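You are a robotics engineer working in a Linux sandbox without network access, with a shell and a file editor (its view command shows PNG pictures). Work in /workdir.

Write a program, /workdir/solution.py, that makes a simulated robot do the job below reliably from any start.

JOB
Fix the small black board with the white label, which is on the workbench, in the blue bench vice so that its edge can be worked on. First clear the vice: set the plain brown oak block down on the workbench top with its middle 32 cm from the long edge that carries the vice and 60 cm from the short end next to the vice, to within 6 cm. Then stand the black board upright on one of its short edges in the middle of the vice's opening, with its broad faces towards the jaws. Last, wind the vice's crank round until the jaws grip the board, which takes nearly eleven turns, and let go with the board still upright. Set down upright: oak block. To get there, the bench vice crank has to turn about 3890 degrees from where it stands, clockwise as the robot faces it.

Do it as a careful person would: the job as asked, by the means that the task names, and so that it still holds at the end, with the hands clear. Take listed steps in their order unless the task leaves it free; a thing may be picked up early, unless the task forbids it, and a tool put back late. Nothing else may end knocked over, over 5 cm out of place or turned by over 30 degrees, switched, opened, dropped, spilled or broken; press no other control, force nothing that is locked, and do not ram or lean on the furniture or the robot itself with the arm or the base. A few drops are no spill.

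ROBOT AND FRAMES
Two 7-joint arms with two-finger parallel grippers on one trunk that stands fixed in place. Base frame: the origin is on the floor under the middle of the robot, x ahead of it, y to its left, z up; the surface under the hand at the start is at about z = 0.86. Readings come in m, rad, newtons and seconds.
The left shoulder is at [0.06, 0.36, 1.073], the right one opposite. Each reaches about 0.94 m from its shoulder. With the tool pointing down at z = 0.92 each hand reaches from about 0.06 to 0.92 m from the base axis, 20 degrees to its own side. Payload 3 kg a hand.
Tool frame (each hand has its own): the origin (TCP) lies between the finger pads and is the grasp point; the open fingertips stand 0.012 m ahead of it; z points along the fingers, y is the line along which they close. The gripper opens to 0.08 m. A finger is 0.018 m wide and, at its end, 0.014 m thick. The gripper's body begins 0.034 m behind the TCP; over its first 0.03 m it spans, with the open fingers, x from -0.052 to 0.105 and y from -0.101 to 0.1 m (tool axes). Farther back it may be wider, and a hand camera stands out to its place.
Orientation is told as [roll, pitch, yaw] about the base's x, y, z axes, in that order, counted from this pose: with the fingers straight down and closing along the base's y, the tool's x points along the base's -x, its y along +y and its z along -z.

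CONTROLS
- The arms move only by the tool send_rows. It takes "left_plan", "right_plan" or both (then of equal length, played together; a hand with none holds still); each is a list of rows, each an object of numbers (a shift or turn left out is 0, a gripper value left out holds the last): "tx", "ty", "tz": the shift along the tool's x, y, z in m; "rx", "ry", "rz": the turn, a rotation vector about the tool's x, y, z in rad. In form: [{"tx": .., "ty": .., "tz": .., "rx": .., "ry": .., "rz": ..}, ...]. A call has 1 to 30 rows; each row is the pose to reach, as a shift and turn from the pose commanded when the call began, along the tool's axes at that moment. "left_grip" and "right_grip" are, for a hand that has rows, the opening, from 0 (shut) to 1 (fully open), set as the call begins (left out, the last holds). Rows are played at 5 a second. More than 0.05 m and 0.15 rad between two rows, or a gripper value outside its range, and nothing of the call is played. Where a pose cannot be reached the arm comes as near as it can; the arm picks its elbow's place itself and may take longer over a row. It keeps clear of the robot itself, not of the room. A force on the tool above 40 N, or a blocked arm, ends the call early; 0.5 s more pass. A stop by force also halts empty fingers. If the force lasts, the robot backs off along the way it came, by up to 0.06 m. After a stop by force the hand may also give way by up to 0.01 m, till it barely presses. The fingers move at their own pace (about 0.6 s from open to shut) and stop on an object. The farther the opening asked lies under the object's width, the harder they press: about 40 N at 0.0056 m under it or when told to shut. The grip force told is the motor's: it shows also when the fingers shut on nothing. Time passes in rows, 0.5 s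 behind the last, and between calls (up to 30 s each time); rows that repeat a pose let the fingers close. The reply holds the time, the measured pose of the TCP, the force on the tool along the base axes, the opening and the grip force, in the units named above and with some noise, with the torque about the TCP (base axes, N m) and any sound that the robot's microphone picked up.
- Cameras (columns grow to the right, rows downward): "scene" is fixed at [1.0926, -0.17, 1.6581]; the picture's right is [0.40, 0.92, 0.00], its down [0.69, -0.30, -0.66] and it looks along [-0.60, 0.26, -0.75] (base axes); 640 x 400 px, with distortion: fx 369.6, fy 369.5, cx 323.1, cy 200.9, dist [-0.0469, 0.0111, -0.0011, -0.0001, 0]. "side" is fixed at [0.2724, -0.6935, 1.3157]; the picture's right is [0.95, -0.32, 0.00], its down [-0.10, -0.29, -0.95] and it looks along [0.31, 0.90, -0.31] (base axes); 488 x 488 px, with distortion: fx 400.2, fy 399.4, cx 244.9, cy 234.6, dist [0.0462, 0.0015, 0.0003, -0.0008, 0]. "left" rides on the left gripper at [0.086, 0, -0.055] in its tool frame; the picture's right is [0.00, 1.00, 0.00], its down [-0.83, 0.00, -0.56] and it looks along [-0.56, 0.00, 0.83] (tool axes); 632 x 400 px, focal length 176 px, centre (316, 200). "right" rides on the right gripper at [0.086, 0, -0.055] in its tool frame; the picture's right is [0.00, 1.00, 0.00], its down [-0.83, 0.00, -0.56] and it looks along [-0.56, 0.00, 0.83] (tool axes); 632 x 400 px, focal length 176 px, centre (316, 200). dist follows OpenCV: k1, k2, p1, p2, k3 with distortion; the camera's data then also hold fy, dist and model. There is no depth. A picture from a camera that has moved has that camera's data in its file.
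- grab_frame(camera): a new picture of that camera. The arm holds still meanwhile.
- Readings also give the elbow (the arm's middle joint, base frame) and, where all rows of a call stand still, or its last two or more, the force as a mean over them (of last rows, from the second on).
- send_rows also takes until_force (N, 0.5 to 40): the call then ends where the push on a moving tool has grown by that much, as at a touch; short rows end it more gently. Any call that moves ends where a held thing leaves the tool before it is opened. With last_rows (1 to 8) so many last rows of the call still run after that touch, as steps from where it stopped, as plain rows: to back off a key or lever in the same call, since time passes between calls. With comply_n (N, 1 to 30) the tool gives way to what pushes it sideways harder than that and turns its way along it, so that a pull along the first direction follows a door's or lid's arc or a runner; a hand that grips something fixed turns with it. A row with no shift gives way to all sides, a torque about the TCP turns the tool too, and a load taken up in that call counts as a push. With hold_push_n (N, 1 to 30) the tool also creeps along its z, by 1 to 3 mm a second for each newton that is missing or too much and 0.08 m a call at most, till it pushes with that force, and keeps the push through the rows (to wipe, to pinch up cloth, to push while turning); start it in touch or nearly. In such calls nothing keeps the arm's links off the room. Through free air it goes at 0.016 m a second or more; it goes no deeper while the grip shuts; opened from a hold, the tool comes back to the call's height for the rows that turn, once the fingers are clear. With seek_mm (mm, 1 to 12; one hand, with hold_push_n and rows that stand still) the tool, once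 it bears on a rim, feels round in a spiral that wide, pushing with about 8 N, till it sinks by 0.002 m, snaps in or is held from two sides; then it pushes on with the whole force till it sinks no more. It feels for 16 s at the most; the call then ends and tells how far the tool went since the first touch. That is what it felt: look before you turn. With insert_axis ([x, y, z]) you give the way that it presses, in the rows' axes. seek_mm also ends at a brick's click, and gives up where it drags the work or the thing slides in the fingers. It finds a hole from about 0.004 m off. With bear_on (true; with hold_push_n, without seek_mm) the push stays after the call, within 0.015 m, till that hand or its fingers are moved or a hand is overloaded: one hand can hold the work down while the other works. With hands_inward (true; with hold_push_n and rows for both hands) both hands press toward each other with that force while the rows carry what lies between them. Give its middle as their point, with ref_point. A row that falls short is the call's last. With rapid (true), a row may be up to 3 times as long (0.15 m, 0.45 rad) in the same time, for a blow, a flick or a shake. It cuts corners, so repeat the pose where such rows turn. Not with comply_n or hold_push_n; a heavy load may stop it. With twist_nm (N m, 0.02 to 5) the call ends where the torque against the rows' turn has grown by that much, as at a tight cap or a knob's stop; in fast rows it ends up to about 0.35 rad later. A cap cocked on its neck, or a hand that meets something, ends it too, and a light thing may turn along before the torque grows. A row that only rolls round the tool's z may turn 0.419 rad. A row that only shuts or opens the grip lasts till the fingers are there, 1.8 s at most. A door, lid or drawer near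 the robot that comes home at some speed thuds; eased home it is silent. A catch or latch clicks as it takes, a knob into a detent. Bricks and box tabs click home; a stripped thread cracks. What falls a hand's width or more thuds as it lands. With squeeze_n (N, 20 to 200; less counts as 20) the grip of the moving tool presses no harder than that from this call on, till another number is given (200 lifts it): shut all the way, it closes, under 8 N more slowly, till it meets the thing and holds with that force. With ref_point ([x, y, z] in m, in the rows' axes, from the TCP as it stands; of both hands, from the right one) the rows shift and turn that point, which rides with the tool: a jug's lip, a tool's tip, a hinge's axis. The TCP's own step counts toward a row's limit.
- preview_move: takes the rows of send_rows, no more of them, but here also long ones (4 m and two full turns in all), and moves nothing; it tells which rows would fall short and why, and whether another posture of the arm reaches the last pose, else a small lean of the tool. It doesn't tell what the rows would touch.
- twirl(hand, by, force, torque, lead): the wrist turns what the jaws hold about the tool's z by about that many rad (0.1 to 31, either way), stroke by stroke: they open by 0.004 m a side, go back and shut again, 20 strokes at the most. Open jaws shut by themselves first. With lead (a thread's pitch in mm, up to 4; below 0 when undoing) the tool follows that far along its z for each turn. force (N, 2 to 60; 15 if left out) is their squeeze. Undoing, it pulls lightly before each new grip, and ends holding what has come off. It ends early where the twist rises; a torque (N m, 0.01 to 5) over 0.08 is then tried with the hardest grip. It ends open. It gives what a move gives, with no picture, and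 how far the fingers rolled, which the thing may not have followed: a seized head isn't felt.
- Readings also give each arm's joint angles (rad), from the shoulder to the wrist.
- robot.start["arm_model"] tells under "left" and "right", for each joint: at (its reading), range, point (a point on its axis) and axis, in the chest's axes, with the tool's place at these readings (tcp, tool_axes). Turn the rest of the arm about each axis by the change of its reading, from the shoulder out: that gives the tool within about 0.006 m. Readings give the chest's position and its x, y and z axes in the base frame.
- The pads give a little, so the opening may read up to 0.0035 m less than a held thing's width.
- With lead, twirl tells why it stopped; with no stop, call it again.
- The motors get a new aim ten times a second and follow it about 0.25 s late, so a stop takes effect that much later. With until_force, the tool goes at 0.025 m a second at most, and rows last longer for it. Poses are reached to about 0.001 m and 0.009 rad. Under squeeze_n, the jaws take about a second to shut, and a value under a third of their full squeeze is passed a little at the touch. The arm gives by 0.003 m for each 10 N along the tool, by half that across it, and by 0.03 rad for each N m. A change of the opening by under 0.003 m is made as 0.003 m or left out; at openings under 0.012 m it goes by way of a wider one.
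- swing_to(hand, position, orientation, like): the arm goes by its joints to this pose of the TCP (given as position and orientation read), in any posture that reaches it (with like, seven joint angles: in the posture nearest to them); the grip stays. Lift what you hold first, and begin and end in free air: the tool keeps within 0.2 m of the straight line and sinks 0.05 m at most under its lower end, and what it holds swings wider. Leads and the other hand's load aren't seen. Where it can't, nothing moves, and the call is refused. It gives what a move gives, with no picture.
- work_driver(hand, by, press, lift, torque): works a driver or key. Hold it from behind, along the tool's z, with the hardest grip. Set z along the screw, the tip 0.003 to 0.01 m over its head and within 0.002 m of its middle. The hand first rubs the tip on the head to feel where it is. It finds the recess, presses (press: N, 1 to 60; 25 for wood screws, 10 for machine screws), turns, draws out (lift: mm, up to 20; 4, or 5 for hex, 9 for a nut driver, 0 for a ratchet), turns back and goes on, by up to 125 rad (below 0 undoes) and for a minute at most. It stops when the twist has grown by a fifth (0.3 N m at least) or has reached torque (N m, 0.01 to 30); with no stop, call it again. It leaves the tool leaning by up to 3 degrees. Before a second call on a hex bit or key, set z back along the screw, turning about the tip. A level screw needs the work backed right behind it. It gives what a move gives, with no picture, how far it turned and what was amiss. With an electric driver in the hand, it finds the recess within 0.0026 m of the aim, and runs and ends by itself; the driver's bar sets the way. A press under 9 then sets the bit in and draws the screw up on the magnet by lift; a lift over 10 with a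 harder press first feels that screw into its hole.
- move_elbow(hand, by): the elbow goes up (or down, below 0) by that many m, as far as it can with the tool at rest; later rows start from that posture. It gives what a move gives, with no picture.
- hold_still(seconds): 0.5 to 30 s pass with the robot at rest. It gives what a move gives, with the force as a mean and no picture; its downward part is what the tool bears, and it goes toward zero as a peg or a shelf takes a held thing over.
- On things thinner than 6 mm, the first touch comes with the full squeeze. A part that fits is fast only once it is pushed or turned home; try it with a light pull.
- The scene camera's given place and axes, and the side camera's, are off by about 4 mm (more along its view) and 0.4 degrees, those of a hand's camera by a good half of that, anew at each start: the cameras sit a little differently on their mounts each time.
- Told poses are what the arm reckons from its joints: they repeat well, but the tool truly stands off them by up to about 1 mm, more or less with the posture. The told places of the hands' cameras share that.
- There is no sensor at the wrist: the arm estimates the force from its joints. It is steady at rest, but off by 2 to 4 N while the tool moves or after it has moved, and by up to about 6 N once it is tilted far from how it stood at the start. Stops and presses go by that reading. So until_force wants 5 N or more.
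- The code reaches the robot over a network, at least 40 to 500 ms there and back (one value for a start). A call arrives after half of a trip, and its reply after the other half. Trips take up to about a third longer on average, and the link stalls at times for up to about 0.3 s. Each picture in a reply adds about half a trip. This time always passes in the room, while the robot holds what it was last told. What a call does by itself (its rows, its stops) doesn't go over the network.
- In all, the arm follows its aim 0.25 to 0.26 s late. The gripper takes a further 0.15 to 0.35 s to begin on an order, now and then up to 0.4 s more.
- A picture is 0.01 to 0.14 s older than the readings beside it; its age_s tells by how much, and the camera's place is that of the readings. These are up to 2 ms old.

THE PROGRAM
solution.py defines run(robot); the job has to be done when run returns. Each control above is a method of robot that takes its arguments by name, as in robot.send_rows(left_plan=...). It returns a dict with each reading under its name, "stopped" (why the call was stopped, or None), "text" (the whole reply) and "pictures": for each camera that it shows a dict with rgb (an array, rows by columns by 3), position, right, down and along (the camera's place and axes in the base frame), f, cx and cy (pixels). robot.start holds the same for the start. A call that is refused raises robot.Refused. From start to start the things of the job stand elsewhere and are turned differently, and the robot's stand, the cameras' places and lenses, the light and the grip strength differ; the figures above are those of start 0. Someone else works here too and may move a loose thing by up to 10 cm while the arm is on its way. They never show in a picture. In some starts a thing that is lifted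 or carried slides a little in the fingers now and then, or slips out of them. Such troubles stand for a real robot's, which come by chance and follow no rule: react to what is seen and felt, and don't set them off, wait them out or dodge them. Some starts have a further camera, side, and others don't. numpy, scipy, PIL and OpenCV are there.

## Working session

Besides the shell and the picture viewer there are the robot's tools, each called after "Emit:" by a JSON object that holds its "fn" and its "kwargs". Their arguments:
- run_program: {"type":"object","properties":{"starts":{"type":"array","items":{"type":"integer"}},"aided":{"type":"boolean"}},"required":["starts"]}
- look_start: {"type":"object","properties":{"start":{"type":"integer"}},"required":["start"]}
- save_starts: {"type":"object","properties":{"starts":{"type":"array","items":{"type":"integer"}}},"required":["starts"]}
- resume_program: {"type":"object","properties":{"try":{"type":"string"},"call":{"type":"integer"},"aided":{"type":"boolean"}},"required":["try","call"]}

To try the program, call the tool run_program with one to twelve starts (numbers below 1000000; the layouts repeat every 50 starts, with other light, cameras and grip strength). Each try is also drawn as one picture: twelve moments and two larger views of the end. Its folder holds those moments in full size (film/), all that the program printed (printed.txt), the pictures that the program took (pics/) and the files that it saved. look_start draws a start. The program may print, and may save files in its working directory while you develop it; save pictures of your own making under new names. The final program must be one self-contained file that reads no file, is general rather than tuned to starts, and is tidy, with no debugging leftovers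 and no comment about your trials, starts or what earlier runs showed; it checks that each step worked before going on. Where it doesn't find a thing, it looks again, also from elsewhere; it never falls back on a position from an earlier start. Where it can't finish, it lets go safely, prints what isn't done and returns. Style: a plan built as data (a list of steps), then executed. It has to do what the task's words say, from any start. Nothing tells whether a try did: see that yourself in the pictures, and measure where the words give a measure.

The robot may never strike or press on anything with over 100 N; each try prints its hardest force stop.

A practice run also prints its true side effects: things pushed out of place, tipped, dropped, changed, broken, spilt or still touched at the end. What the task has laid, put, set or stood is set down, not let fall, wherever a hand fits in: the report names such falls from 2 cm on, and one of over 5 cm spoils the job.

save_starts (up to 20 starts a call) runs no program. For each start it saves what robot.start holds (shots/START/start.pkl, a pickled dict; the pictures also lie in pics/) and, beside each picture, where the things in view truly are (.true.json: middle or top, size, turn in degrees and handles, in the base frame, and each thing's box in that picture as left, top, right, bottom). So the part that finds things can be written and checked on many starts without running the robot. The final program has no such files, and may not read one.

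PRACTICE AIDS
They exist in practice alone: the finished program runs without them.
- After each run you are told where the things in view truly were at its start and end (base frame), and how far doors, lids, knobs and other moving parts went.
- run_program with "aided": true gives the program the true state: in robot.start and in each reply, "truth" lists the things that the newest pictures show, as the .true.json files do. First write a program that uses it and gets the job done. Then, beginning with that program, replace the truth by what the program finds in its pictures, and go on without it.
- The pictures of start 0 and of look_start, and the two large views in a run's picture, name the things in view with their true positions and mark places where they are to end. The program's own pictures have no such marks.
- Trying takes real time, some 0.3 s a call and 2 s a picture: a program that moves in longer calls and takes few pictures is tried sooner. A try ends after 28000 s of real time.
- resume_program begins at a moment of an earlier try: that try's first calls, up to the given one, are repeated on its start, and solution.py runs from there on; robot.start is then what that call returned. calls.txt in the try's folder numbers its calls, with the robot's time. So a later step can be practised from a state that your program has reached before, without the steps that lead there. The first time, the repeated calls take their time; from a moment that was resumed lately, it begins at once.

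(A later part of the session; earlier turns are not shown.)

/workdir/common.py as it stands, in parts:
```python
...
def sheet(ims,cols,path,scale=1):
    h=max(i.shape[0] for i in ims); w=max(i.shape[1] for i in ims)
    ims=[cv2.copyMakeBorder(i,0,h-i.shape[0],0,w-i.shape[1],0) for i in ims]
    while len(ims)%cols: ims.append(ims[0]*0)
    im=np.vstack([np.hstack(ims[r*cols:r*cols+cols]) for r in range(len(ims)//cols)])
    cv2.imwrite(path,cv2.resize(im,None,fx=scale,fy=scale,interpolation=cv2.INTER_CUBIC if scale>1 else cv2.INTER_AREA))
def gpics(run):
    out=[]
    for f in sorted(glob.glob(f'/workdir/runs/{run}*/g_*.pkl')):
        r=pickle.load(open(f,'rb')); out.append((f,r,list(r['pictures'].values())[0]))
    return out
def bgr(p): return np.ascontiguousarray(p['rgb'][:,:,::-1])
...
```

Emit:
{"fn": "run_program", "kwargs": {"starts": [0,7,8,9,14,30], "aided": true}}

```text
start 0: the program ran to its end; ended at 149 s after 63 calls; force stops 0; side effects: none; picture: runs/008_start0/film.png
truly, at the start (base frame, m): oak block for the vice middle [0.59, 0.27, 1.01], turned 0.0 degrees; assembly bench middle [0.82, -0.6, 0.43], turned 0.0 degrees; finish sample middle [0.831, 0.057, 0.868], turned -126.0 degrees; vice throat top [0.59, 0.27, 0.93], turned 0.0 degrees; bench vice crank middle [0.428, 0.226, 0.9], turned to 0.0 degrees (shut 0.0, open 4680.0); bench vice moving jaw middle [0.529, 0.27, 0.939], slid to 0.0 (shut 0.0, open 0.078); drawer side with dowels first dowel middle [0.59, -0.31, 0.901], slid to 0.0 (shut 0.0, open 0.016); drawer side with dowels middle [0.65, -0.31, 0.875], turned 0.0 degrees; drawer side with dowels second dowel middle [0.71, -0.31, 0.901], slid to 0.0 (shut 0.0, open 0.016)
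truly, at the end (base frame, m): oak block for the vice middle [0.812, -0.131, 0.89], turned 0.0 degrees; assembly bench middle [0.82, -0.6, 0.43], turned 0.0 degrees; finish sample middle [0.591, 0.271, 0.98], turned 90.0 degrees; vice throat top [0.59, 0.27, 0.93], turned 0.0 degrees; bench vice crank middle [0.428, 0.226, 0.9], turned to 0.0 degrees (shut 0.0, open 4680.0)
truly, parts that move: bench vice crank turns from 0 (shut) to 4680 (open) degrees: 0 at the start, 0 to 0 on the way, 0 at the end; bench vice moving jaw slides from 0 (shut) to 78 (open) mm: 0 at the start, 0 to 0 on the way, 0 at the end; drawer side with dowels first dowel slides from 0 (shut) to 16 (open) mm: 0 at the start, 0 to 0 on the way, 0 at the end; drawer side with dowels second dowel slides from 0 (shut) to 16 (open) mm: 0 at the start, 0 to 0 on the way, 0 at the end; batten with started nails first nail slides from 0 (shut) to 20 (open) mm: 0 at the start, 0 to 0 on the way, 0 at the end; batten with started nails second nail slides from 0 (shut) to 20 (open) mm: 0 at the start, 0 to 0 on the way, 0 at the end; first bar clamp spindle slides from 0 (shut) to 20 (open) mm: 0 at the start, 0 to 0 on the way, 0 at the end; first bar clamp sliding jaw slides from 0 (shut) to 160 (open) mm: -0 at the start, -0 to -0 on the way, -0 at the end
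ts place
   route right score 0.08 [array([0., 0., 0.]), np.int64(0), np.float64(0.52), np.float64(0.0)] [ 0.915  0.808  0.077  0.899 -0.524  1.167  1.103]
   truth 30 oak block [0.59, 0.27, 1.01] 0.0 0 [0.98, 1.04]
   stop 46 stopped in row 16 (right hand): the held thing left the tool; the comm [ 0.821 -0.15   1.052] 0.0 ['heard: thud']
Trouble: the right arm ended 2 mm short (stopped in row 16 (right hand): the held thing left the tool; the commanded pose is now the measured one)
Step: set the oak block down at its place
   route right score 0.22 [array([0., 0., 0.]), np.int64(0), np.float64(0.26), np.float64(0.0)] [ 0.387  0.679 -0.176  0.993  0.051  1.221  0.251]
   truth 59 oak block [0.812, -0.131, 0.89] 0.0 0 [0.86, 0.92]
Trouble: the oak block lies 155 mm and 0 degrees from where it was seen
Step: stand the black board in the vice
   route left score 0.11 [array([[[-0.59,  0.81,  0.  ,  0.74],
        [-0.81, -0.59,  0.  ,  0.04],
        [ 0.  ,  0.  ,  1.  ,  0.87],
        [ 0.  ,  0.  ,  0.  ,  1.  ]],

       [[-0.1 ,  0.99,  0.  ,  0.66],
        [-0.99, -0.1 ,  0.  ,  0.02],
        [ 0.  ,  0.  ,  1.  ,  0.87],
        [ 0.  ,  0.  ,  0.  ,  1.  ]]]), np.float64(1.75), np.float64(0.26), np.int64(0)] [ 0.37   0.834 -0.001  1.179  0.03   0.868 -0.101]
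   truth 74 black board [0.831, 0.057, 0.868] -126.0 0 [0.86, 0.876]
   stop 81 stopped in row 8 (left hand): the force on the tool changed by as much [0.831 0.057 0.89 ] 0.0323 []
   truth 91 black board [0.659, 0.021, 0.868] -99.0 0 [0.86, 0.876]
Step: stand the black board in the vice
   route right score -0.09 [np.int64(0), np.float64(0.7), np.int64(0)] [0.342 0.47  0.135 1.888 1.006 0.598 1.373]
   truth 108 black board [0.659, 0.021, 0.868] -99.0 0 [0.86, 0.876]
   truth 110 black board [0.659, 0.021, 0.868] -99.0 0 [0.86, 0.876]
   stop 115 stopped in row 12 (right hand): the force on the tool changed by as mu [ 0.654 -0.014  0.875] 0.08 []
   held 119 (array([0., 0., 0.]), 0, np.float64(0.0)) 0.0695 39.8
   held 127 (array([-1.537,  0.822,  1.45 ]), 90, np.float64(89.9)) 0.0695 40.1
   stop 134 stopped in row 8 (right hand): the force on the tool changed by as muc [0.583 0.271 1.015] 0.0695 []
   held 134 (array([-0.613,  0.28 ,  0.438]), 90, np.float64(90.0)) 0.0695 39.6
   truth 139 black board [0.591, 0.271, 0.98] 90.0 90 [0.93, 1.03]
Step: wind the crank until the jaws grip the board
Step: take the hands clear
The board stands gripped in the vice, and the oak block is at its place.

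start 7: the program ran to its end; ended at 142 s after 66 calls; force stops 0; side effects: none; picture: runs/008_start7/film.png
truly, at the start (base frame, m): oak block for the vice middle [0.59, 0.22, 1.01], turned 0.0 degrees; assembly bench middle [0.82, -0.65, 0.43], turned 0.0 degrees; finish sample middle [0.908, 0.096, 0.868], turned 25.0 degrees; vice throat top [0.59, 0.22, 0.93], turned 0.0 degrees; bench vice crank middle [0.428, 0.176, 0.9], turned to 0.0 degrees (shut 0.0, open 4680.0); bench vice moving jaw middle [0.529, 0.22, 0.939], slid to 0.0 (shut 0.0, open 0.078); drawer side with dowels first dowel middle [0.59, -0.36, 0.901], slid to 0.0 (shut 0.0, open 0.016); drawer side with dowels second dowel middle [0.71, -0.36, 0.901], slid to 0.0 (shut 0.0, open 0.016)
truly, at the end (base frame, m): oak block for the vice middle [0.821, -0.201, 0.89], turned 0.0 degrees; assembly bench middle [0.82, -0.65, 0.43], turned 0.0 degrees; finish sample middle [0.588, 0.221, 0.98], turned -90.0 degrees; vice throat top [0.59, 0.22, 0.93], turned 0.0 degrees; bench vice crank middle [0.428, 0.176, 0.9], turned to 0.0 degrees (shut 0.0, open 4680.0); batten with started nails first nail middle [0.59, -0.615, 0.913], slid to 0.0 (shut 0.0, open 0.02)
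truly, parts that move: bench vice crank turns from 0 (shut) to 4680 (open) degrees: 0 at the start, 0 to 0 on the way, 0 at the end; bench vice moving jaw slides from 0 (shut) to 78 (open) mm: 0 at the start, 0 to 0 on the way, 0 at the end; drawer side with dowels first dowel slides from 0 (shut) to 16 (open) mm: 0 at the start, 0 to 0 on the way, 0 at the end; drawer side with dowels second dowel slides from 0 (shut) to 16 (open) mm: 0 at the start, 0 to 0 on the way, 0 at the end; batten with started nails first nail slides from 0 (shut) to 20 (open) mm: 0 at the start, 0 to 0 on the way, 0 at the end; first bar clamp spindle slides from 0 (shut) to 20 (open) mm: 0 at the start, 0 to 0 on the way, 0 at the end; first bar clamp sliding jaw slides from 0 (shut) to 160 (open) mm: -0 at the start, -0 to -0 on the way, -0 at the end; first bar clamp screw handle turns from 0 (shut) to 2880 (open) degrees: 0 at the start, 0 to 0 on the way, 0 at the end
69]
   truth 10 oak block [0.59, 0.22, 1.01] 0.0 0 [0.98, 1.04]
   truth 10 black board [0.908, 0.096, 0.868] 25.0 0 [0.86, 0.876]
Step: set the oak block down at its place
   route right score 0.17 [array([0., 0., 0.]), np.int64(0), np.float64(0.26), np.float64(0.0)] [ 0.889  0.733 -0.023  0.957 -0.192  1.287  0.912]
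   truth 30 oak block [0.59, 0.22, 1.01] 0.0 0 [0.98, 1.04]
   stop 50 stopped in row 11 (right hand): the force on the tool changed by as mu [ 0.82  -0.202  0.898] 0.045 []
   truth 55 oak block [0.821, -0.201, 0.89] 0.0 0 [0.86, 0.92]
Step: stand the black board in the vice
   route left score -0.20 [array([[[ 0.91, -0.42,  0.  ,  0.83],
        [ 0.42,  0.91,  0.  ,  0.03],
        [ 0.  ,  0.  ,  1.  ,  0.87],
        [ 0.  ,  0.  ,  0.  ,  1.  ]],

       [[ 0.09, -1.  ,  0.  ,  0.74],
        [ 1.  ,  0.09,  0.  , -0.03],
        [ 0.  ,  0.  ,  1.  ,  0.87],
        [ 0.  ,  0.  ,  0.  ,  1.  ]]]), np.float64(5.59), np.float64(0.44), np.float64(0.02)] [ 0.818  1.076 -0.861  1.142  0.932  0.823 -0.339]
   truth 75 black board [0.908, 0.096, 0.868] 25.0 0 [0.86, 0.876]
   stop 80 stopped in row 8 (left hand): the force on the tool changed by as much [0.889 0.102 0.891] 0.0316 []
   truth 92 black board [0.747, -0.03, 0.868] 82.0 0 [0.86, 0.876]
Step: stand the black board in the vice
   route right score -0.08 [np.float64(3.14), np.float64(0.7), np.int64(0)] [0.232 0.646 0.103 1.596 0.862 0.772 1.416]
   truth 108 black board [0.747, -0.03, 0.868] 82.0 0 [0.86, 0.876]
   truth 110 black board [0.747, -0.03, 0.868] 82.0 0 [0.86, 0.876]
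   stop 114 stopped in row 10 (right hand): the force on the tool changed by as mu [ 0.742 -0.065  0.876] 0.08 []
solution.py:887: RuntimeWarning: invalid value encountered in arccos
  print('   held %.0f' % s.rd['clock'], t and (1000 * (t['centre'] - place(e)), t['tilt'], round(np.degrees(np.arccos(abs(e[2, 2]))), 1)), arm.opening, arm.read('grip_force'))
   held 117 (array([ 0.,  1., -0.]), 0, np.float64(nan)) 0.0698 36.8
   held 124 (array([-1.34 ,  0.705, -0.808]), 90, np.float64(89.9)) 0.0698 36.4
   stop 130 stopped in row 7 (right hand): the force on the tool changed by as muc [0.581 0.221 1.016] 0.0698 []
   held 130 (array([-1.47 ,  0.764, -1.091]), 90, np.float64(89.8)) 0.0698 36.7
   truth 134 black board [0.588, 0.221, 0.98] -90.0 90 [0.93, 1.03]
Step: wind the crank until the jaws grip the board
Step: take the hands clear
The board stands gripped in the vice, and the oak block is at its place.

start 8: the program ran to its end; ended at 151 s after 67 calls; force stops 0; side effects: none; picture: runs/008_start8/film.png
truly, at the start (base frame, m): oak block for the vice middle [0.59, 0.22, 1.01], turned 0.0 degrees; assembly bench middle [0.82, -0.65, 0.43], turned 0.0 degrees; finish sample middle [0.939, -0.238, 0.868], turned -111.0 degrees; vice throat top [0.59, 0.22, 0.93], turned 0.0 degrees; bench vice crank middle [0.428, 0.176, 0.9], turned to 0.0 degrees (shut 0.0, open 4680.0); bench vice moving jaw middle [0.529, 0.22, 0.939], slid to 0.0 (shut 0.0, open 0.078); drawer side with dowels first dowel middle [0.59, -0.36, 0.901], slid to 0.0 (shut 0.0, open 0.016); drawer side with dowels second dowel middle [0.71, -0.36, 0.901], slid to 0.0 (shut 0.0, open 0.016); drawer side with dowels middle [0.65, -0.36, 0.875], turned 0.0 degrees
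truly, at the end (base frame, m): oak block for the vice middle [0.82, -0.201, 0.89], turned 0.0 degrees; assembly bench middle [0.82, -0.65, 0.43], turned 0.0 degrees; finish sample middle [0.59, 0.22, 0.98], turned -90.0 degrees; vice throat top [0.59, 0.22, 0.93], turned 0.0 degrees; bench vice crank middle [0.428, 0.176, 0.9], turned to 0.0 degrees (shut 0.0, open 4680.0); digital level switch middle [0.575, -0.88, 0.92], turned to -0.0 degrees (shut 0.0, open 50.0)
truly, parts that move: bench vice crank turns from 0 (shut) to 4680 (open) degrees: 0 at the start, 0 to 0 on the way, 0 at the end; bench vice moving jaw slides from 0 (shut) to 78 (open) mm: 0 at the start, 0 to 0 on the way, 0 at the end; drawer side with dowels first dowel slides from 0 (shut) to 16 (open) mm: 0 at the start, 0 to 0 on the way, 0 at the end; drawer side with dowels second dowel slides from 0 (shut) to 16 (open) mm: 0 at the start, 0 to 0 on the way, 0 at the end; batten with started nails second nail slides from 0 (shut) to 20 (open) mm: 0 at the start, 0 to 0 on the way, 0 at the end; batten with started nails third nail slides from 0 (shut) to 20 (open) mm: 0 at the start, 0 to 0 on the way, 0 at the end; digital level switch turns from 0 (shut) to 50 (open) degrees: -0 at the start, -0 to -0 on the way, -0 at the end; first bar clamp spindle slides from 0 (shut) to 20 (open) mm: 0 at the start, 0 to 0 on the way, 0 at the end
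as muc [ 0.918 -0.234  0.891] 0.0319 []
   truth 59 black board [0.703, -0.132, 0.868] -112.0 0 [0.86, 0.876]
Step: set the oak block down at its place
   route right score 0.18 [array([0., 0., 0.]), np.float64(3.14), np.float64(-0.35), np.float64(0.0)] [ 0.962  0.673 -0.118  1.085 -0.21   1.168 -2.203]
   truth 70 oak block [0.59, 0.22, 1.01] 0.0 0 [0.98, 1.04]
   stop 91 stopped in row 11 (right hand): the force on the tool changed by as mu [ 0.821 -0.201  0.898] 0.045 []
   truth 95 oak block [0.82, -0.201, 0.89] 0.0 0 [0.86, 0.92]
Step: stand the black board in the vice
   route right score 0.27 [array([[[-0.37,  0.93,  0.  ,  0.68],
        [-0.93, -0.37,  0.  , -0.13],
        [ 0.  ,  0.  ,  1.  ,  0.87],
        [ 0.  ,  0.  ,  0.  ,  1.  ]],

       [[-0.37,  0.93,  0.  ,  0.66],
        [-0.93, -0.37,  0.  , -0.13],
        [ 0.  ,  0.  ,  1.  ,  0.87],
        [ 0.  ,  0.  ,  0.  ,  1.  ]]]), np.float64(5.24), np.float64(0.0), np.int64(0)] [ 0.343  0.517 -0.003  1.635  0.002  0.989 -2.941]
   truth 103 black board [0.703, -0.132, 0.868] -112.0 0 [0.86, 0.876]
   stop 107 stopped in row 8 (right hand): the force on the tool changed by as muc [ 0.703 -0.132  0.888] 0.0317 []
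   truth 113 black board [0.657, -0.131, 0.868] -112.0 0 [0.86, 0.876]
Step: stand the black board in the vice
   route right score -0.09 [np.float64(3.14), np.float64(0.7), np.int64(0)] [ 0.583  0.917 -0.08   1.021 -0.355  1.767 -0.639]
   truth 119 black board [0.657, -0.131, 0.868] -112.0 0 [0.86, 0.876]
   truth 120 black board [0.657, -0.131, 0.868] -112.0 0 [0.86, 0.876]
   stop 124 stopped in row 12 (right hand): the force on the tool changed by as mu [ 0.67  -0.098  0.875] 0.0799 []
solution.py:887: RuntimeWarning: invalid value encountered in arccos
  print('   held %.0f' % s.rd['clock'], t and (1000 * (t['centre'] - place(e)), t['tilt'], round(np.degrees(np.arccos(abs(e[2, 2]))), 1)), arm.opening, arm.read('grip_force'))
   held 127 (array([0., 0., 0.]), 0, np.float64(nan)) 0.0697 33.1
   held 134 (array([-0.159,  1.454, -0.006]), 91, np.float64(89.4)) 0.0697 33.0
   stop 139 stopped in row 8 (right hand): the force on the tool changed by as muc [0.582 0.22  1.015] 0.0697 []
   held 139 (array([-0.173,  0.327,  0.288]), 90, np.float64(90.0)) 0.0697 33.2
   truth 143 black board [0.59, 0.22, 0.98] -90.0 90 [0.93, 1.03]
Step: wind the crank until the jaws grip the board
Step: take the hands clear
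The board stands gripped in the vice, and the oak block is at its place.

start 9: the program ran to its end; ended at 103 s after 65 calls; force stops 0; side effects: none; picture: runs/008_start9/film.png
truly, at the start (base frame, m): oak block for the vice middle [0.573, -0.262, 1.01], turned -45.0 degrees; assembly bench middle [0.12, -1.039, 0.43], turned -45.0 degrees; finish sample middle [0.592, -0.678, 0.868], turned 15.0 degrees; vice throat top [0.573, -0.262, 0.93], turned -45.0 degrees; bench vice crank middle [0.427, -0.178, 0.9], turned to 0.0 degrees (shut 0.0, open 4680.0); bench vice moving jaw middle [0.53, -0.219, 0.939], slid to 0.0 (shut 0.0, open 0.078)
truly, at the end (base frame, m): oak block for the vice middle [0.438, -0.722, 0.89], turned -45.0 degrees; assembly bench middle [0.12, -1.039, 0.43], turned -45.0 degrees; finish sample middle [0.573, -0.262, 0.98], turned -135.0 degrees; vice throat top [0.573, -0.262, 0.93], turned -45.0 degrees; bench vice crank middle [0.427, -0.178, 0.9], turned to 0.0 degrees (shut 0.0, open 4680.0); drawer side with dowels second dowel middle [0.247, -0.757, 0.901], slid to 0.0 (shut 0.0, open 0.016); drawer side with dowels first dowel middle [0.163, -0.672, 0.901], slid to 0.0 (shut 0.0, open 0.016); drawer side with dowels middle [0.205, -0.714, 0.875], turned -45.0 degrees; tape measure middle [0.325, -0.92, 0.893], turned -25.0 degrees; batten with started nails third nail middle [0.096, -0.965, 0.913], slid to 0.0 (shut 0.0, open 0.02); batten with started nails middle [0.039, -0.909, 0.88], turned -45.0 degrees; spring clamp middle [0.406, -1.025, 0.872], turned 15.0 degrees; first bar clamp spindle middle [0.169, -1.06, 0.872], slid to 0.0 (shut 0.0, open 0.02)
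truly, parts that move: bench vice crank turns from 0 (shut) to 4680 (open) degrees: 0 at the start, 0 to 0 on the way, 0 at the end; bench vice moving jaw slides from 0 (shut) to 78 (open) mm: 0 at the start, 0 to 0 on the way, 0 at the end; drawer side with dowels second dowel slides from 0 (shut) to 16 (open) mm: 0 at the start, 0 to 0 on the way, 0 at the end; drawer side with dowels first dowel slides from 0 (shut) to 16 (open) mm: 0 at the start, 0 to 0 on the way, 0 at the end; first bar clamp spindle slides from 0 (shut) to 20 (open) mm: 0 at the start, 0 to 0 on the way, 0 at the end; batten with started nails third nail slides from 0 (shut) to 20 (open) mm: 0 at the start, 0 to 0 on the way, 0 at the end
black board [0.592, -0.678, 0.868] 15.0 0 [0.86, 0.876]
   stop 53 stopped in row 8 (right hand): the force on the tool changed by as muc [ 0.592 -0.678  0.891] 0.0323 []
   truth 59 black board [0.538, -0.649, 0.868] 15.0 0 [0.86, 0.876]
Step: stand the black board in the vice
   route right score -0.08 [np.int64(0), np.float64(0.7), np.int64(0)] [-0.563  0.618  0.25   1.543 -0.501  1.626 -0.438]
   truth 61 black board [0.538, -0.649, 0.868] 15.0 0 [0.86, 0.876]
   truth 62 black board [0.538, -0.649, 0.868] 15.0 0 [0.86, 0.876]
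   stop 66 stopped in row 11 (right hand): the force on the tool changed by as mu [ 0.572 -0.64   0.876] 0.0802 []
   held 68 (array([ 0.,  0., -0.]), 0, np.float64(0.0)) 0.0699 23.8
   stop 70 stopped in row 5 (right hand): the held thing left the tool; the comma [ 0.571 -0.64   0.96 ] 0.0198 []
Trouble: the right arm ended 51 mm short (stopped in row 5 (right hand): the held thing left the tool; the commanded pose is now the measured one)
Step: stand the black board in the vice
   route right score 0.13 [np.int64(0), np.float64(0.8), np.int64(0)] [-0.564  0.607  0.307  1.376 -0.554  1.9   -0.486]
   truth 75 black board [0.542, -0.648, 0.868] 17.0 0 [0.86, 0.876]
Trouble: the black board lies 83 mm and 2 degrees from where it was seen
Step: stand the black board in the vice
   route right score -0.07 [np.int64(0), np.float64(0.7), np.int64(0)] [-0.554  0.617  0.251  1.546 -0.516  1.618 -0.457]
   truth 76 black board [0.542, -0.648, 0.868] 17.0 0 [0.86, 0.876]
   truth 78 black board [0.542, -0.648, 0.868] 17.0 0 [0.86, 0.876]
   stop 81 stopped in row 11 (right hand): the force on the tool changed by as mu [ 0.576 -0.638  0.876] 0.0798 []
solution.py:887: RuntimeWarning: invalid value encountered in arccos
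  print('   held %.0f' % s.rd['clock'], t and (1000 * (t['centre'] - place(e)), t['tilt'], round(np.degrees(np.arccos(abs(e[2, 2]))), 1)), arm.opening, arm.read('grip_force'))
   held 84 (array([0., 0., 0.]), 0, np.float64(nan)) 0.0695 24.7
   held 90 (array([-0.15 , -0.109,  0.192]), 90, np.float64(89.9)) 0.0695 23.7
   stop 95 stopped in row 7 (right hand): the force on the tool changed by as muc [ 0.567 -0.256  1.015] 0.0695 []
   held 95 (array([-0.583,  0.502,  0.129]), 90, np.float64(89.7)) 0.0695 24.0
   truth 98 black board [0.573, -0.262, 0.98] -135.0 90 [0.93, 1.03]
Step: wind the crank until the jaws grip the board
Step: take the hands clear
The board stands gripped in the vice, and the oak block is at its place.

start 14: the program ran to its end; ended at 125 s after 71 calls; force stops 0; side effects: none; picture: runs/008_start14/film.png
truly, at the start (base frame, m): oak block for the vice middle [0.714, -0.12, 1.01], turned -45.0 degrees; assembly bench middle [0.262, -0.898, 0.43], turned -45.0 degrees; finish sample middle [0.565, -0.302, 0.868], turned -117.0 degrees; vice throat top [0.714, -0.12, 0.93], turned -45.0 degrees; bench vice crank middle [0.569, -0.037, 0.9], turned to 0.0 degrees (shut 0.0, open 4680.0); bench vice moving jaw middle [0.671, -0.077, 0.939], slid to 0.0 (shut 0.0, open 0.078); drawer side with dowels first dowel middle [0.304, -0.53, 0.901], slid to 0.0 (shut 0.0, open 0.016); drawer side with dowels middle [0.346, -0.573, 0.875], turned -45.0 degrees; drawer side with dowels second dowel middle [0.389, -0.615, 0.901], slid to 0.0 (shut 0.0, open 0.016)
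truly, at the end (base frame, m): oak block for the vice middle [0.582, -0.58, 0.89], turned -45.0 degrees; assembly bench middle [0.262, -0.898, 0.43], turned -45.0 degrees; finish sample middle [0.714, -0.12, 0.98], turned -141.0 degrees; vice throat top [0.714, -0.12, 0.93], turned -45.0 degrees; bench vice crank middle [0.569, -0.037, 0.9], turned to 0.0 degrees (shut 0.0, open 4680.0); batten with started nails middle [0.18, -0.767, 0.88], turned -45.0 degrees; first bar clamp spindle middle [0.311, -0.919, 0.872], slid to 0.0 (shut 0.0, open 0.02); drawer side with dowels second dowel middle [0.389, -0.615, 0.901], slid to 0.0 (shut 0.0, open 0.016); tape measure middle [0.467, -0.778, 0.893], turned -25.0 degrees; first bar clamp sliding jaw middle [0.295, -0.953, 0.872], slid to -0.0 (shut 0.0, open 0.16); bar clamp middle [0.343, -1.0, 0.872], turned -45.0 degrees; drawer side with dowels first dowel middle [0.304, -0.53, 0.901], slid to 0.0 (shut 0.0, open 0.016); drawer side with dowels middle [0.346, -0.573, 0.875], turned -45.0 degrees; first bar clamp screw handle middle [0.371, -0.98, 0.872], turned to 0.0 degrees (shut 0.0, open 2880.0); spring clamp middle [0.547, -0.884, 0.872], turned 15.0 degrees; first butt hinge leaf middle [0.179, -1.061, 0.861], turned to 0.0 degrees (shut 0.0, open 175.0)
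truly, parts that move: bench vice crank turns from 0 (shut) to 4680 (open) degrees: 0 at the start, 0 to 0 on the way, 0 at the end; bench vice moving jaw slides from 0 (shut) to 78 (open) mm: 0 at the start, 0 to 0 on the way, 0 at the end; drawer side with dowels first dowel slides from 0 (shut) to 16 (open) mm: 0 at the start, 0 to 0 on the way, 0 at the end; drawer side with dowels second dowel slides from 0 (shut) to 16 (open) mm: 0 at the start, 0 to 0 on the way, 0 at the end; first bar clamp spindle slides from 0 (shut) to 20 (open) mm: 0 at the start, 0 to 0 on the way, 0 at the end; first bar clamp screw handle turns from 0 (shut) to 2880 (open) degrees: 0 at the start, 0 to 0 on the way, 0 at the end; first bar clamp sliding jaw slides from 0 (shut) to 160 (open) mm: -0 at the start, -0 to -0 on the way, -0 at the end; first butt hinge leaf turns from 0 (shut) to 175 (open) degrees: 0 at the start, 0 to 0 on the way, 0 at the end
8] -117.0 0 [0.86, 0.876]
   stop 51 stopped in row 11 (right hand): the force on the tool changed by as mu [ 0.581 -0.271  0.875] 0.08 []
   held 54 (array([-0., -0.,  0.]), 0, np.float64(0.0)) 0.0697 20.3
   stop 59 stopped in row 10 (right hand): the held thing left the tool; the comm [ 0.646 -0.19   1.101] 0.0504 ['heard: thud']
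Trouble: the right arm ended 98 mm short (stopped in row 10 (right hand): the held thing left the tool; the commanded pose is now the measured one)
Step: stand the black board in the vice
   route right score 0.16 [np.int64(0), np.float64(0.8), np.int64(0)] [ 0.565  0.296 -0.345  1.434  0.097  1.601  0.098]
   truth 65 black board [0.663, -0.266, 0.868] -146.0 0 [0.86, 0.876]
Trouble: the black board lies 221 mm and 45 degrees from where it was seen
Step: stand the black board in the vice
   route right score 0.16 [array([[[ 0.83, -0.56,  0.  ,  0.64],
        [ 0.56,  0.83,  0.  , -0.32],
        [ 0.  ,  0.  ,  1.  ,  0.87],
        [ 0.  ,  0.  ,  0.  ,  1.  ]],

       [[ 0.83, -0.56,  0.  ,  0.62],
        [ 0.56,  0.83,  0.  , -0.37],
        [ 0.  ,  0.  ,  1.  ,  0.87],
        [ 0.  ,  0.  ,  0.  ,  1.  ]]]), np.float64(0.0), np.float64(0.26), np.int64(0)] [ 0.111  0.194  0.02   2.208  0.228  0.516 -0.649]
   truth 73 black board [0.663, -0.266, 0.868] -146.0 0 [0.86, 0.876]
   stop 77 stopped in row 8 (right hand): the force on the tool changed by as muc [ 0.663 -0.266  0.89 ] 0.0321 []
   truth 85 black board [0.618, -0.372, 0.868] -146.0 0 [0.86, 0.876]
Step: stand the black board in the vice
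   route right score -0.07 [np.int64(0), np.float64(0.7), np.int64(0)] [ 0.608  0.769 -0.657  1.456  0.051  1.635 -0.641]
   truth 89 black board [0.618, -0.372, 0.868] -146.0 0 [0.86, 0.876]
   truth 90 black board [0.618, -0.372, 0.868] -146.0 0 [0.86, 0.876]
   stop 94 stopped in row 11 (right hand): the force on the tool changed by as mu [ 0.647 -0.352  0.875] 0.0798 []
   held 97 (array([-1., -1.,  0.]), 0, np.float64(0.0)) 0.0697 20.6
   held 105 (array([-0.142,  0.687, -1.156]), 90, np.float64(89.8)) 0.0697 20.2
   stop 110 stopped in row 6 (right hand): the force on the tool changed by as muc [ 0.708 -0.115  1.016] 0.0697 []
   held 110 (array([-0.076,  0.103, -1.164]), 90, np.float64(89.8)) 0.0697 20.2
   truth 114 black board [0.714, -0.12, 0.98] -141.0 90 [0.93, 1.03]
Step: wind the crank until the jaws grip the board
Step: take the hands clear
The board stands gripped in the vice, and the oak block is at its place.

start 30: the program ran to its end; ended at 165 s after 78 calls; force stops 0; side effects: none; picture: runs/008_start30/film.png
truly, at the start (base frame, m): oak block for the vice middle [0.59, 0.22, 1.01], turned 0.0 degrees; assembly bench middle [0.82, -0.65, 0.43], turned 0.0 degrees; finish sample middle [0.862, 0.289, 0.868], turned 125.0 degrees; vice throat top [0.59, 0.22, 0.93], turned 0.0 degrees; bench vice crank middle [0.428, 0.176, 0.9], turned to 0.0 degrees (shut 0.0, open 4680.0); bench vice moving jaw middle [0.529, 0.22, 0.939], slid to 0.0 (shut 0.0, open 0.078); drawer side with dowels first dowel middle [0.59, -0.36, 0.901], slid to 0.0 (shut 0.0, open 0.016); drawer side with dowels middle [0.65, -0.36, 0.875], turned 0.0 degrees; drawer side with dowels second dowel middle [0.71, -0.36, 0.901], slid to 0.0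 (shut 0.0, open 0.016)
truly, at the end (base frame, m): oak block for the vice middle [0.82, -0.201, 0.89], turned 0.0 degrees; assembly bench middle [0.82, -0.65, 0.43], turned 0.0 degrees; finish sample middle [0.591, 0.219, 0.98], turned -90.0 degrees; vice throat top [0.59, 0.22, 0.93], turned 0.0 degrees; bench vice crank middle [0.428, 0.176, 0.9], turned to 0.0 degrees (shut 0.0, open 4680.0)
truly, parts that move: bench vice crank turns from 0 (shut) to 4680 (open) degrees: 0 at the start, 0 to 0 on the way, 0 at the end; bench vice moving jaw slides from 0 (shut) to 78 (open) mm: 0 at the start, 0 to 0 on the way, 0 at the end; drawer side with dowels first dowel slides from 0 (shut) to 16 (open) mm: 0 at the start, 0 to 0 on the way, 0 at the end; drawer side with dowels second dowel slides from 0 (shut) to 16 (open) mm: 0 at the start, 0 to 0 on the way, 0 at the end; batten with started nails first nail slides from 0 (shut) to 20 (open) mm: 0 at the start, 0 to 0 on the way, 0 at the end; batten with started nails second nail slides from 0 (shut) to 20 (open) mm: 0 at the start, 0 to 0 on the way, 0 at the end; first bar clamp spindle slides from 0 (shut) to 20 (open) mm: 0 at the start, 0 to 0 on the way, 0 at the end; first bar clamp sliding jaw slides from 0 (shut) to 160 (open) mm: -0 at the start, -0 to -0 on the way, -0 at the end
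truth 75 black board [0.862, 0.289, 0.868] 125.0 0 [0.86, 0.876]
   stop 79 stopped in row 8 (left hand): the force on the tool changed by as much [0.862 0.29  0.891] 0.0324 []
   truth 93 black board [0.7, -0.028, 0.868] 125.0 0 [0.86, 0.876]
Step: stand the black board in the vice
   route right score -0.07 [np.int64(0), np.float64(0.7), np.int64(0)] [ 0.584  0.72   0.132  1.423 -0.848  1.223 -1.099]
   truth 105 black board [0.7, -0.028, 0.868] 125.0 0 [0.86, 0.876]
   truth 109 black board [0.7, -0.028, 0.868] 125.0 0 [0.86, 0.876]
   stop 113 stopped in row 12 (right hand): the force on the tool changed by as mu [0.68  0.001 0.876] 0.0799 []
solution.py:887: RuntimeWarning: invalid value encountered in arccos
  print('   held %.0f' % s.rd['clock'], t and (1000 * (t['centre'] - place(e)), t['tilt'], round(np.degrees(np.arccos(abs(e[2, 2]))), 1)), arm.opening, arm.read('grip_force'))
   held 116 (array([0., 0., 0.]), 0, np.float64(nan)) 0.0695 38.5
   stop 119 stopped in row 5 (right hand): the held thing left the tool; the comma [0.679 0.001 0.969] 0.0194 []
Trouble: the right arm ended 42 mm short (stopped in row 5 (right hand): the held thing left the tool; the commanded pose is now the measured one)
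Step: stand the black board in the vice
   route right score 0.07 [np.int64(0), np.float64(0.8), np.int64(0)] [ 0.761  0.624 -0.063  1.381 -0.796  1.329 -1.198]
   truth 125 black board [0.7, -0.028, 0.868] 125.0 0 [0.86, 0.876]
Trouble: the black board lies 93 mm and 0 degrees from where it was seen
Step: stand the black board in the vice
   route right score -0.03 [np.int64(0), np.float64(0.7), np.int64(0)] [ 0.584  0.72   0.132  1.423 -0.848  1.223 -1.099]
   truth 127 black board [0.7, -0.028, 0.868] 125.0 0 [0.86, 0.876]
   truth 129 black board [0.7, -0.028, 0.868] 125.0 0 [0.86, 0.876]
   stop 134 stopped in row 11 (right hand): the force on the tool changed by as mu [0.679 0.002 0.875] 0.0799 []
   held 137 (array([ 0., -0.,  0.]), 0, np.float64(nan)) 0.0695 39.0
   held 146 (array([ 0.571, -0.518, -0.15 ]), 90, np.float64(89.7)) 0.0695 38.9
   stop 151 stopped in row 7 (right hand): the force on the tool changed by as muc [0.582 0.221 1.016] 0.0695 []
   held 151 (array([ 0.421, -0.405, -0.108]), 90, np.float64(89.9)) 0.0695 39.3
   truth 156 black board [0.591, 0.219, 0.98] -90.0 90 [0.93, 1.03]
Step: wind the crank until the jaws grip the board
Step: take the hands clear
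The board stands gripped in the vice, and the oak block is at its place.
```

```bash
cd /workdir; python3 -c "
from common import *
g=gpics('008_start14')
print([f.split('/')[-1][2:-4] for f,r,p in g])
sheet([bgr(p) for f,r,p in g[1:]][:18],3,'v/a.png',0.85)
"
```

```text
['01_start', '02_right_view', '03_right_view', '04_right_confirm', '05_right_move_oak', '06_right_confirm', '07_right_confirm', '08_right_stand_board', '09_right_confirm', '10_right_confirm', '11_right_slide_board', '12_right_confirm', '13_right_confirm', '14_right_stand_board', '15_right_stand_board', '16_right_stand_board', '17_right_stand_board']
```

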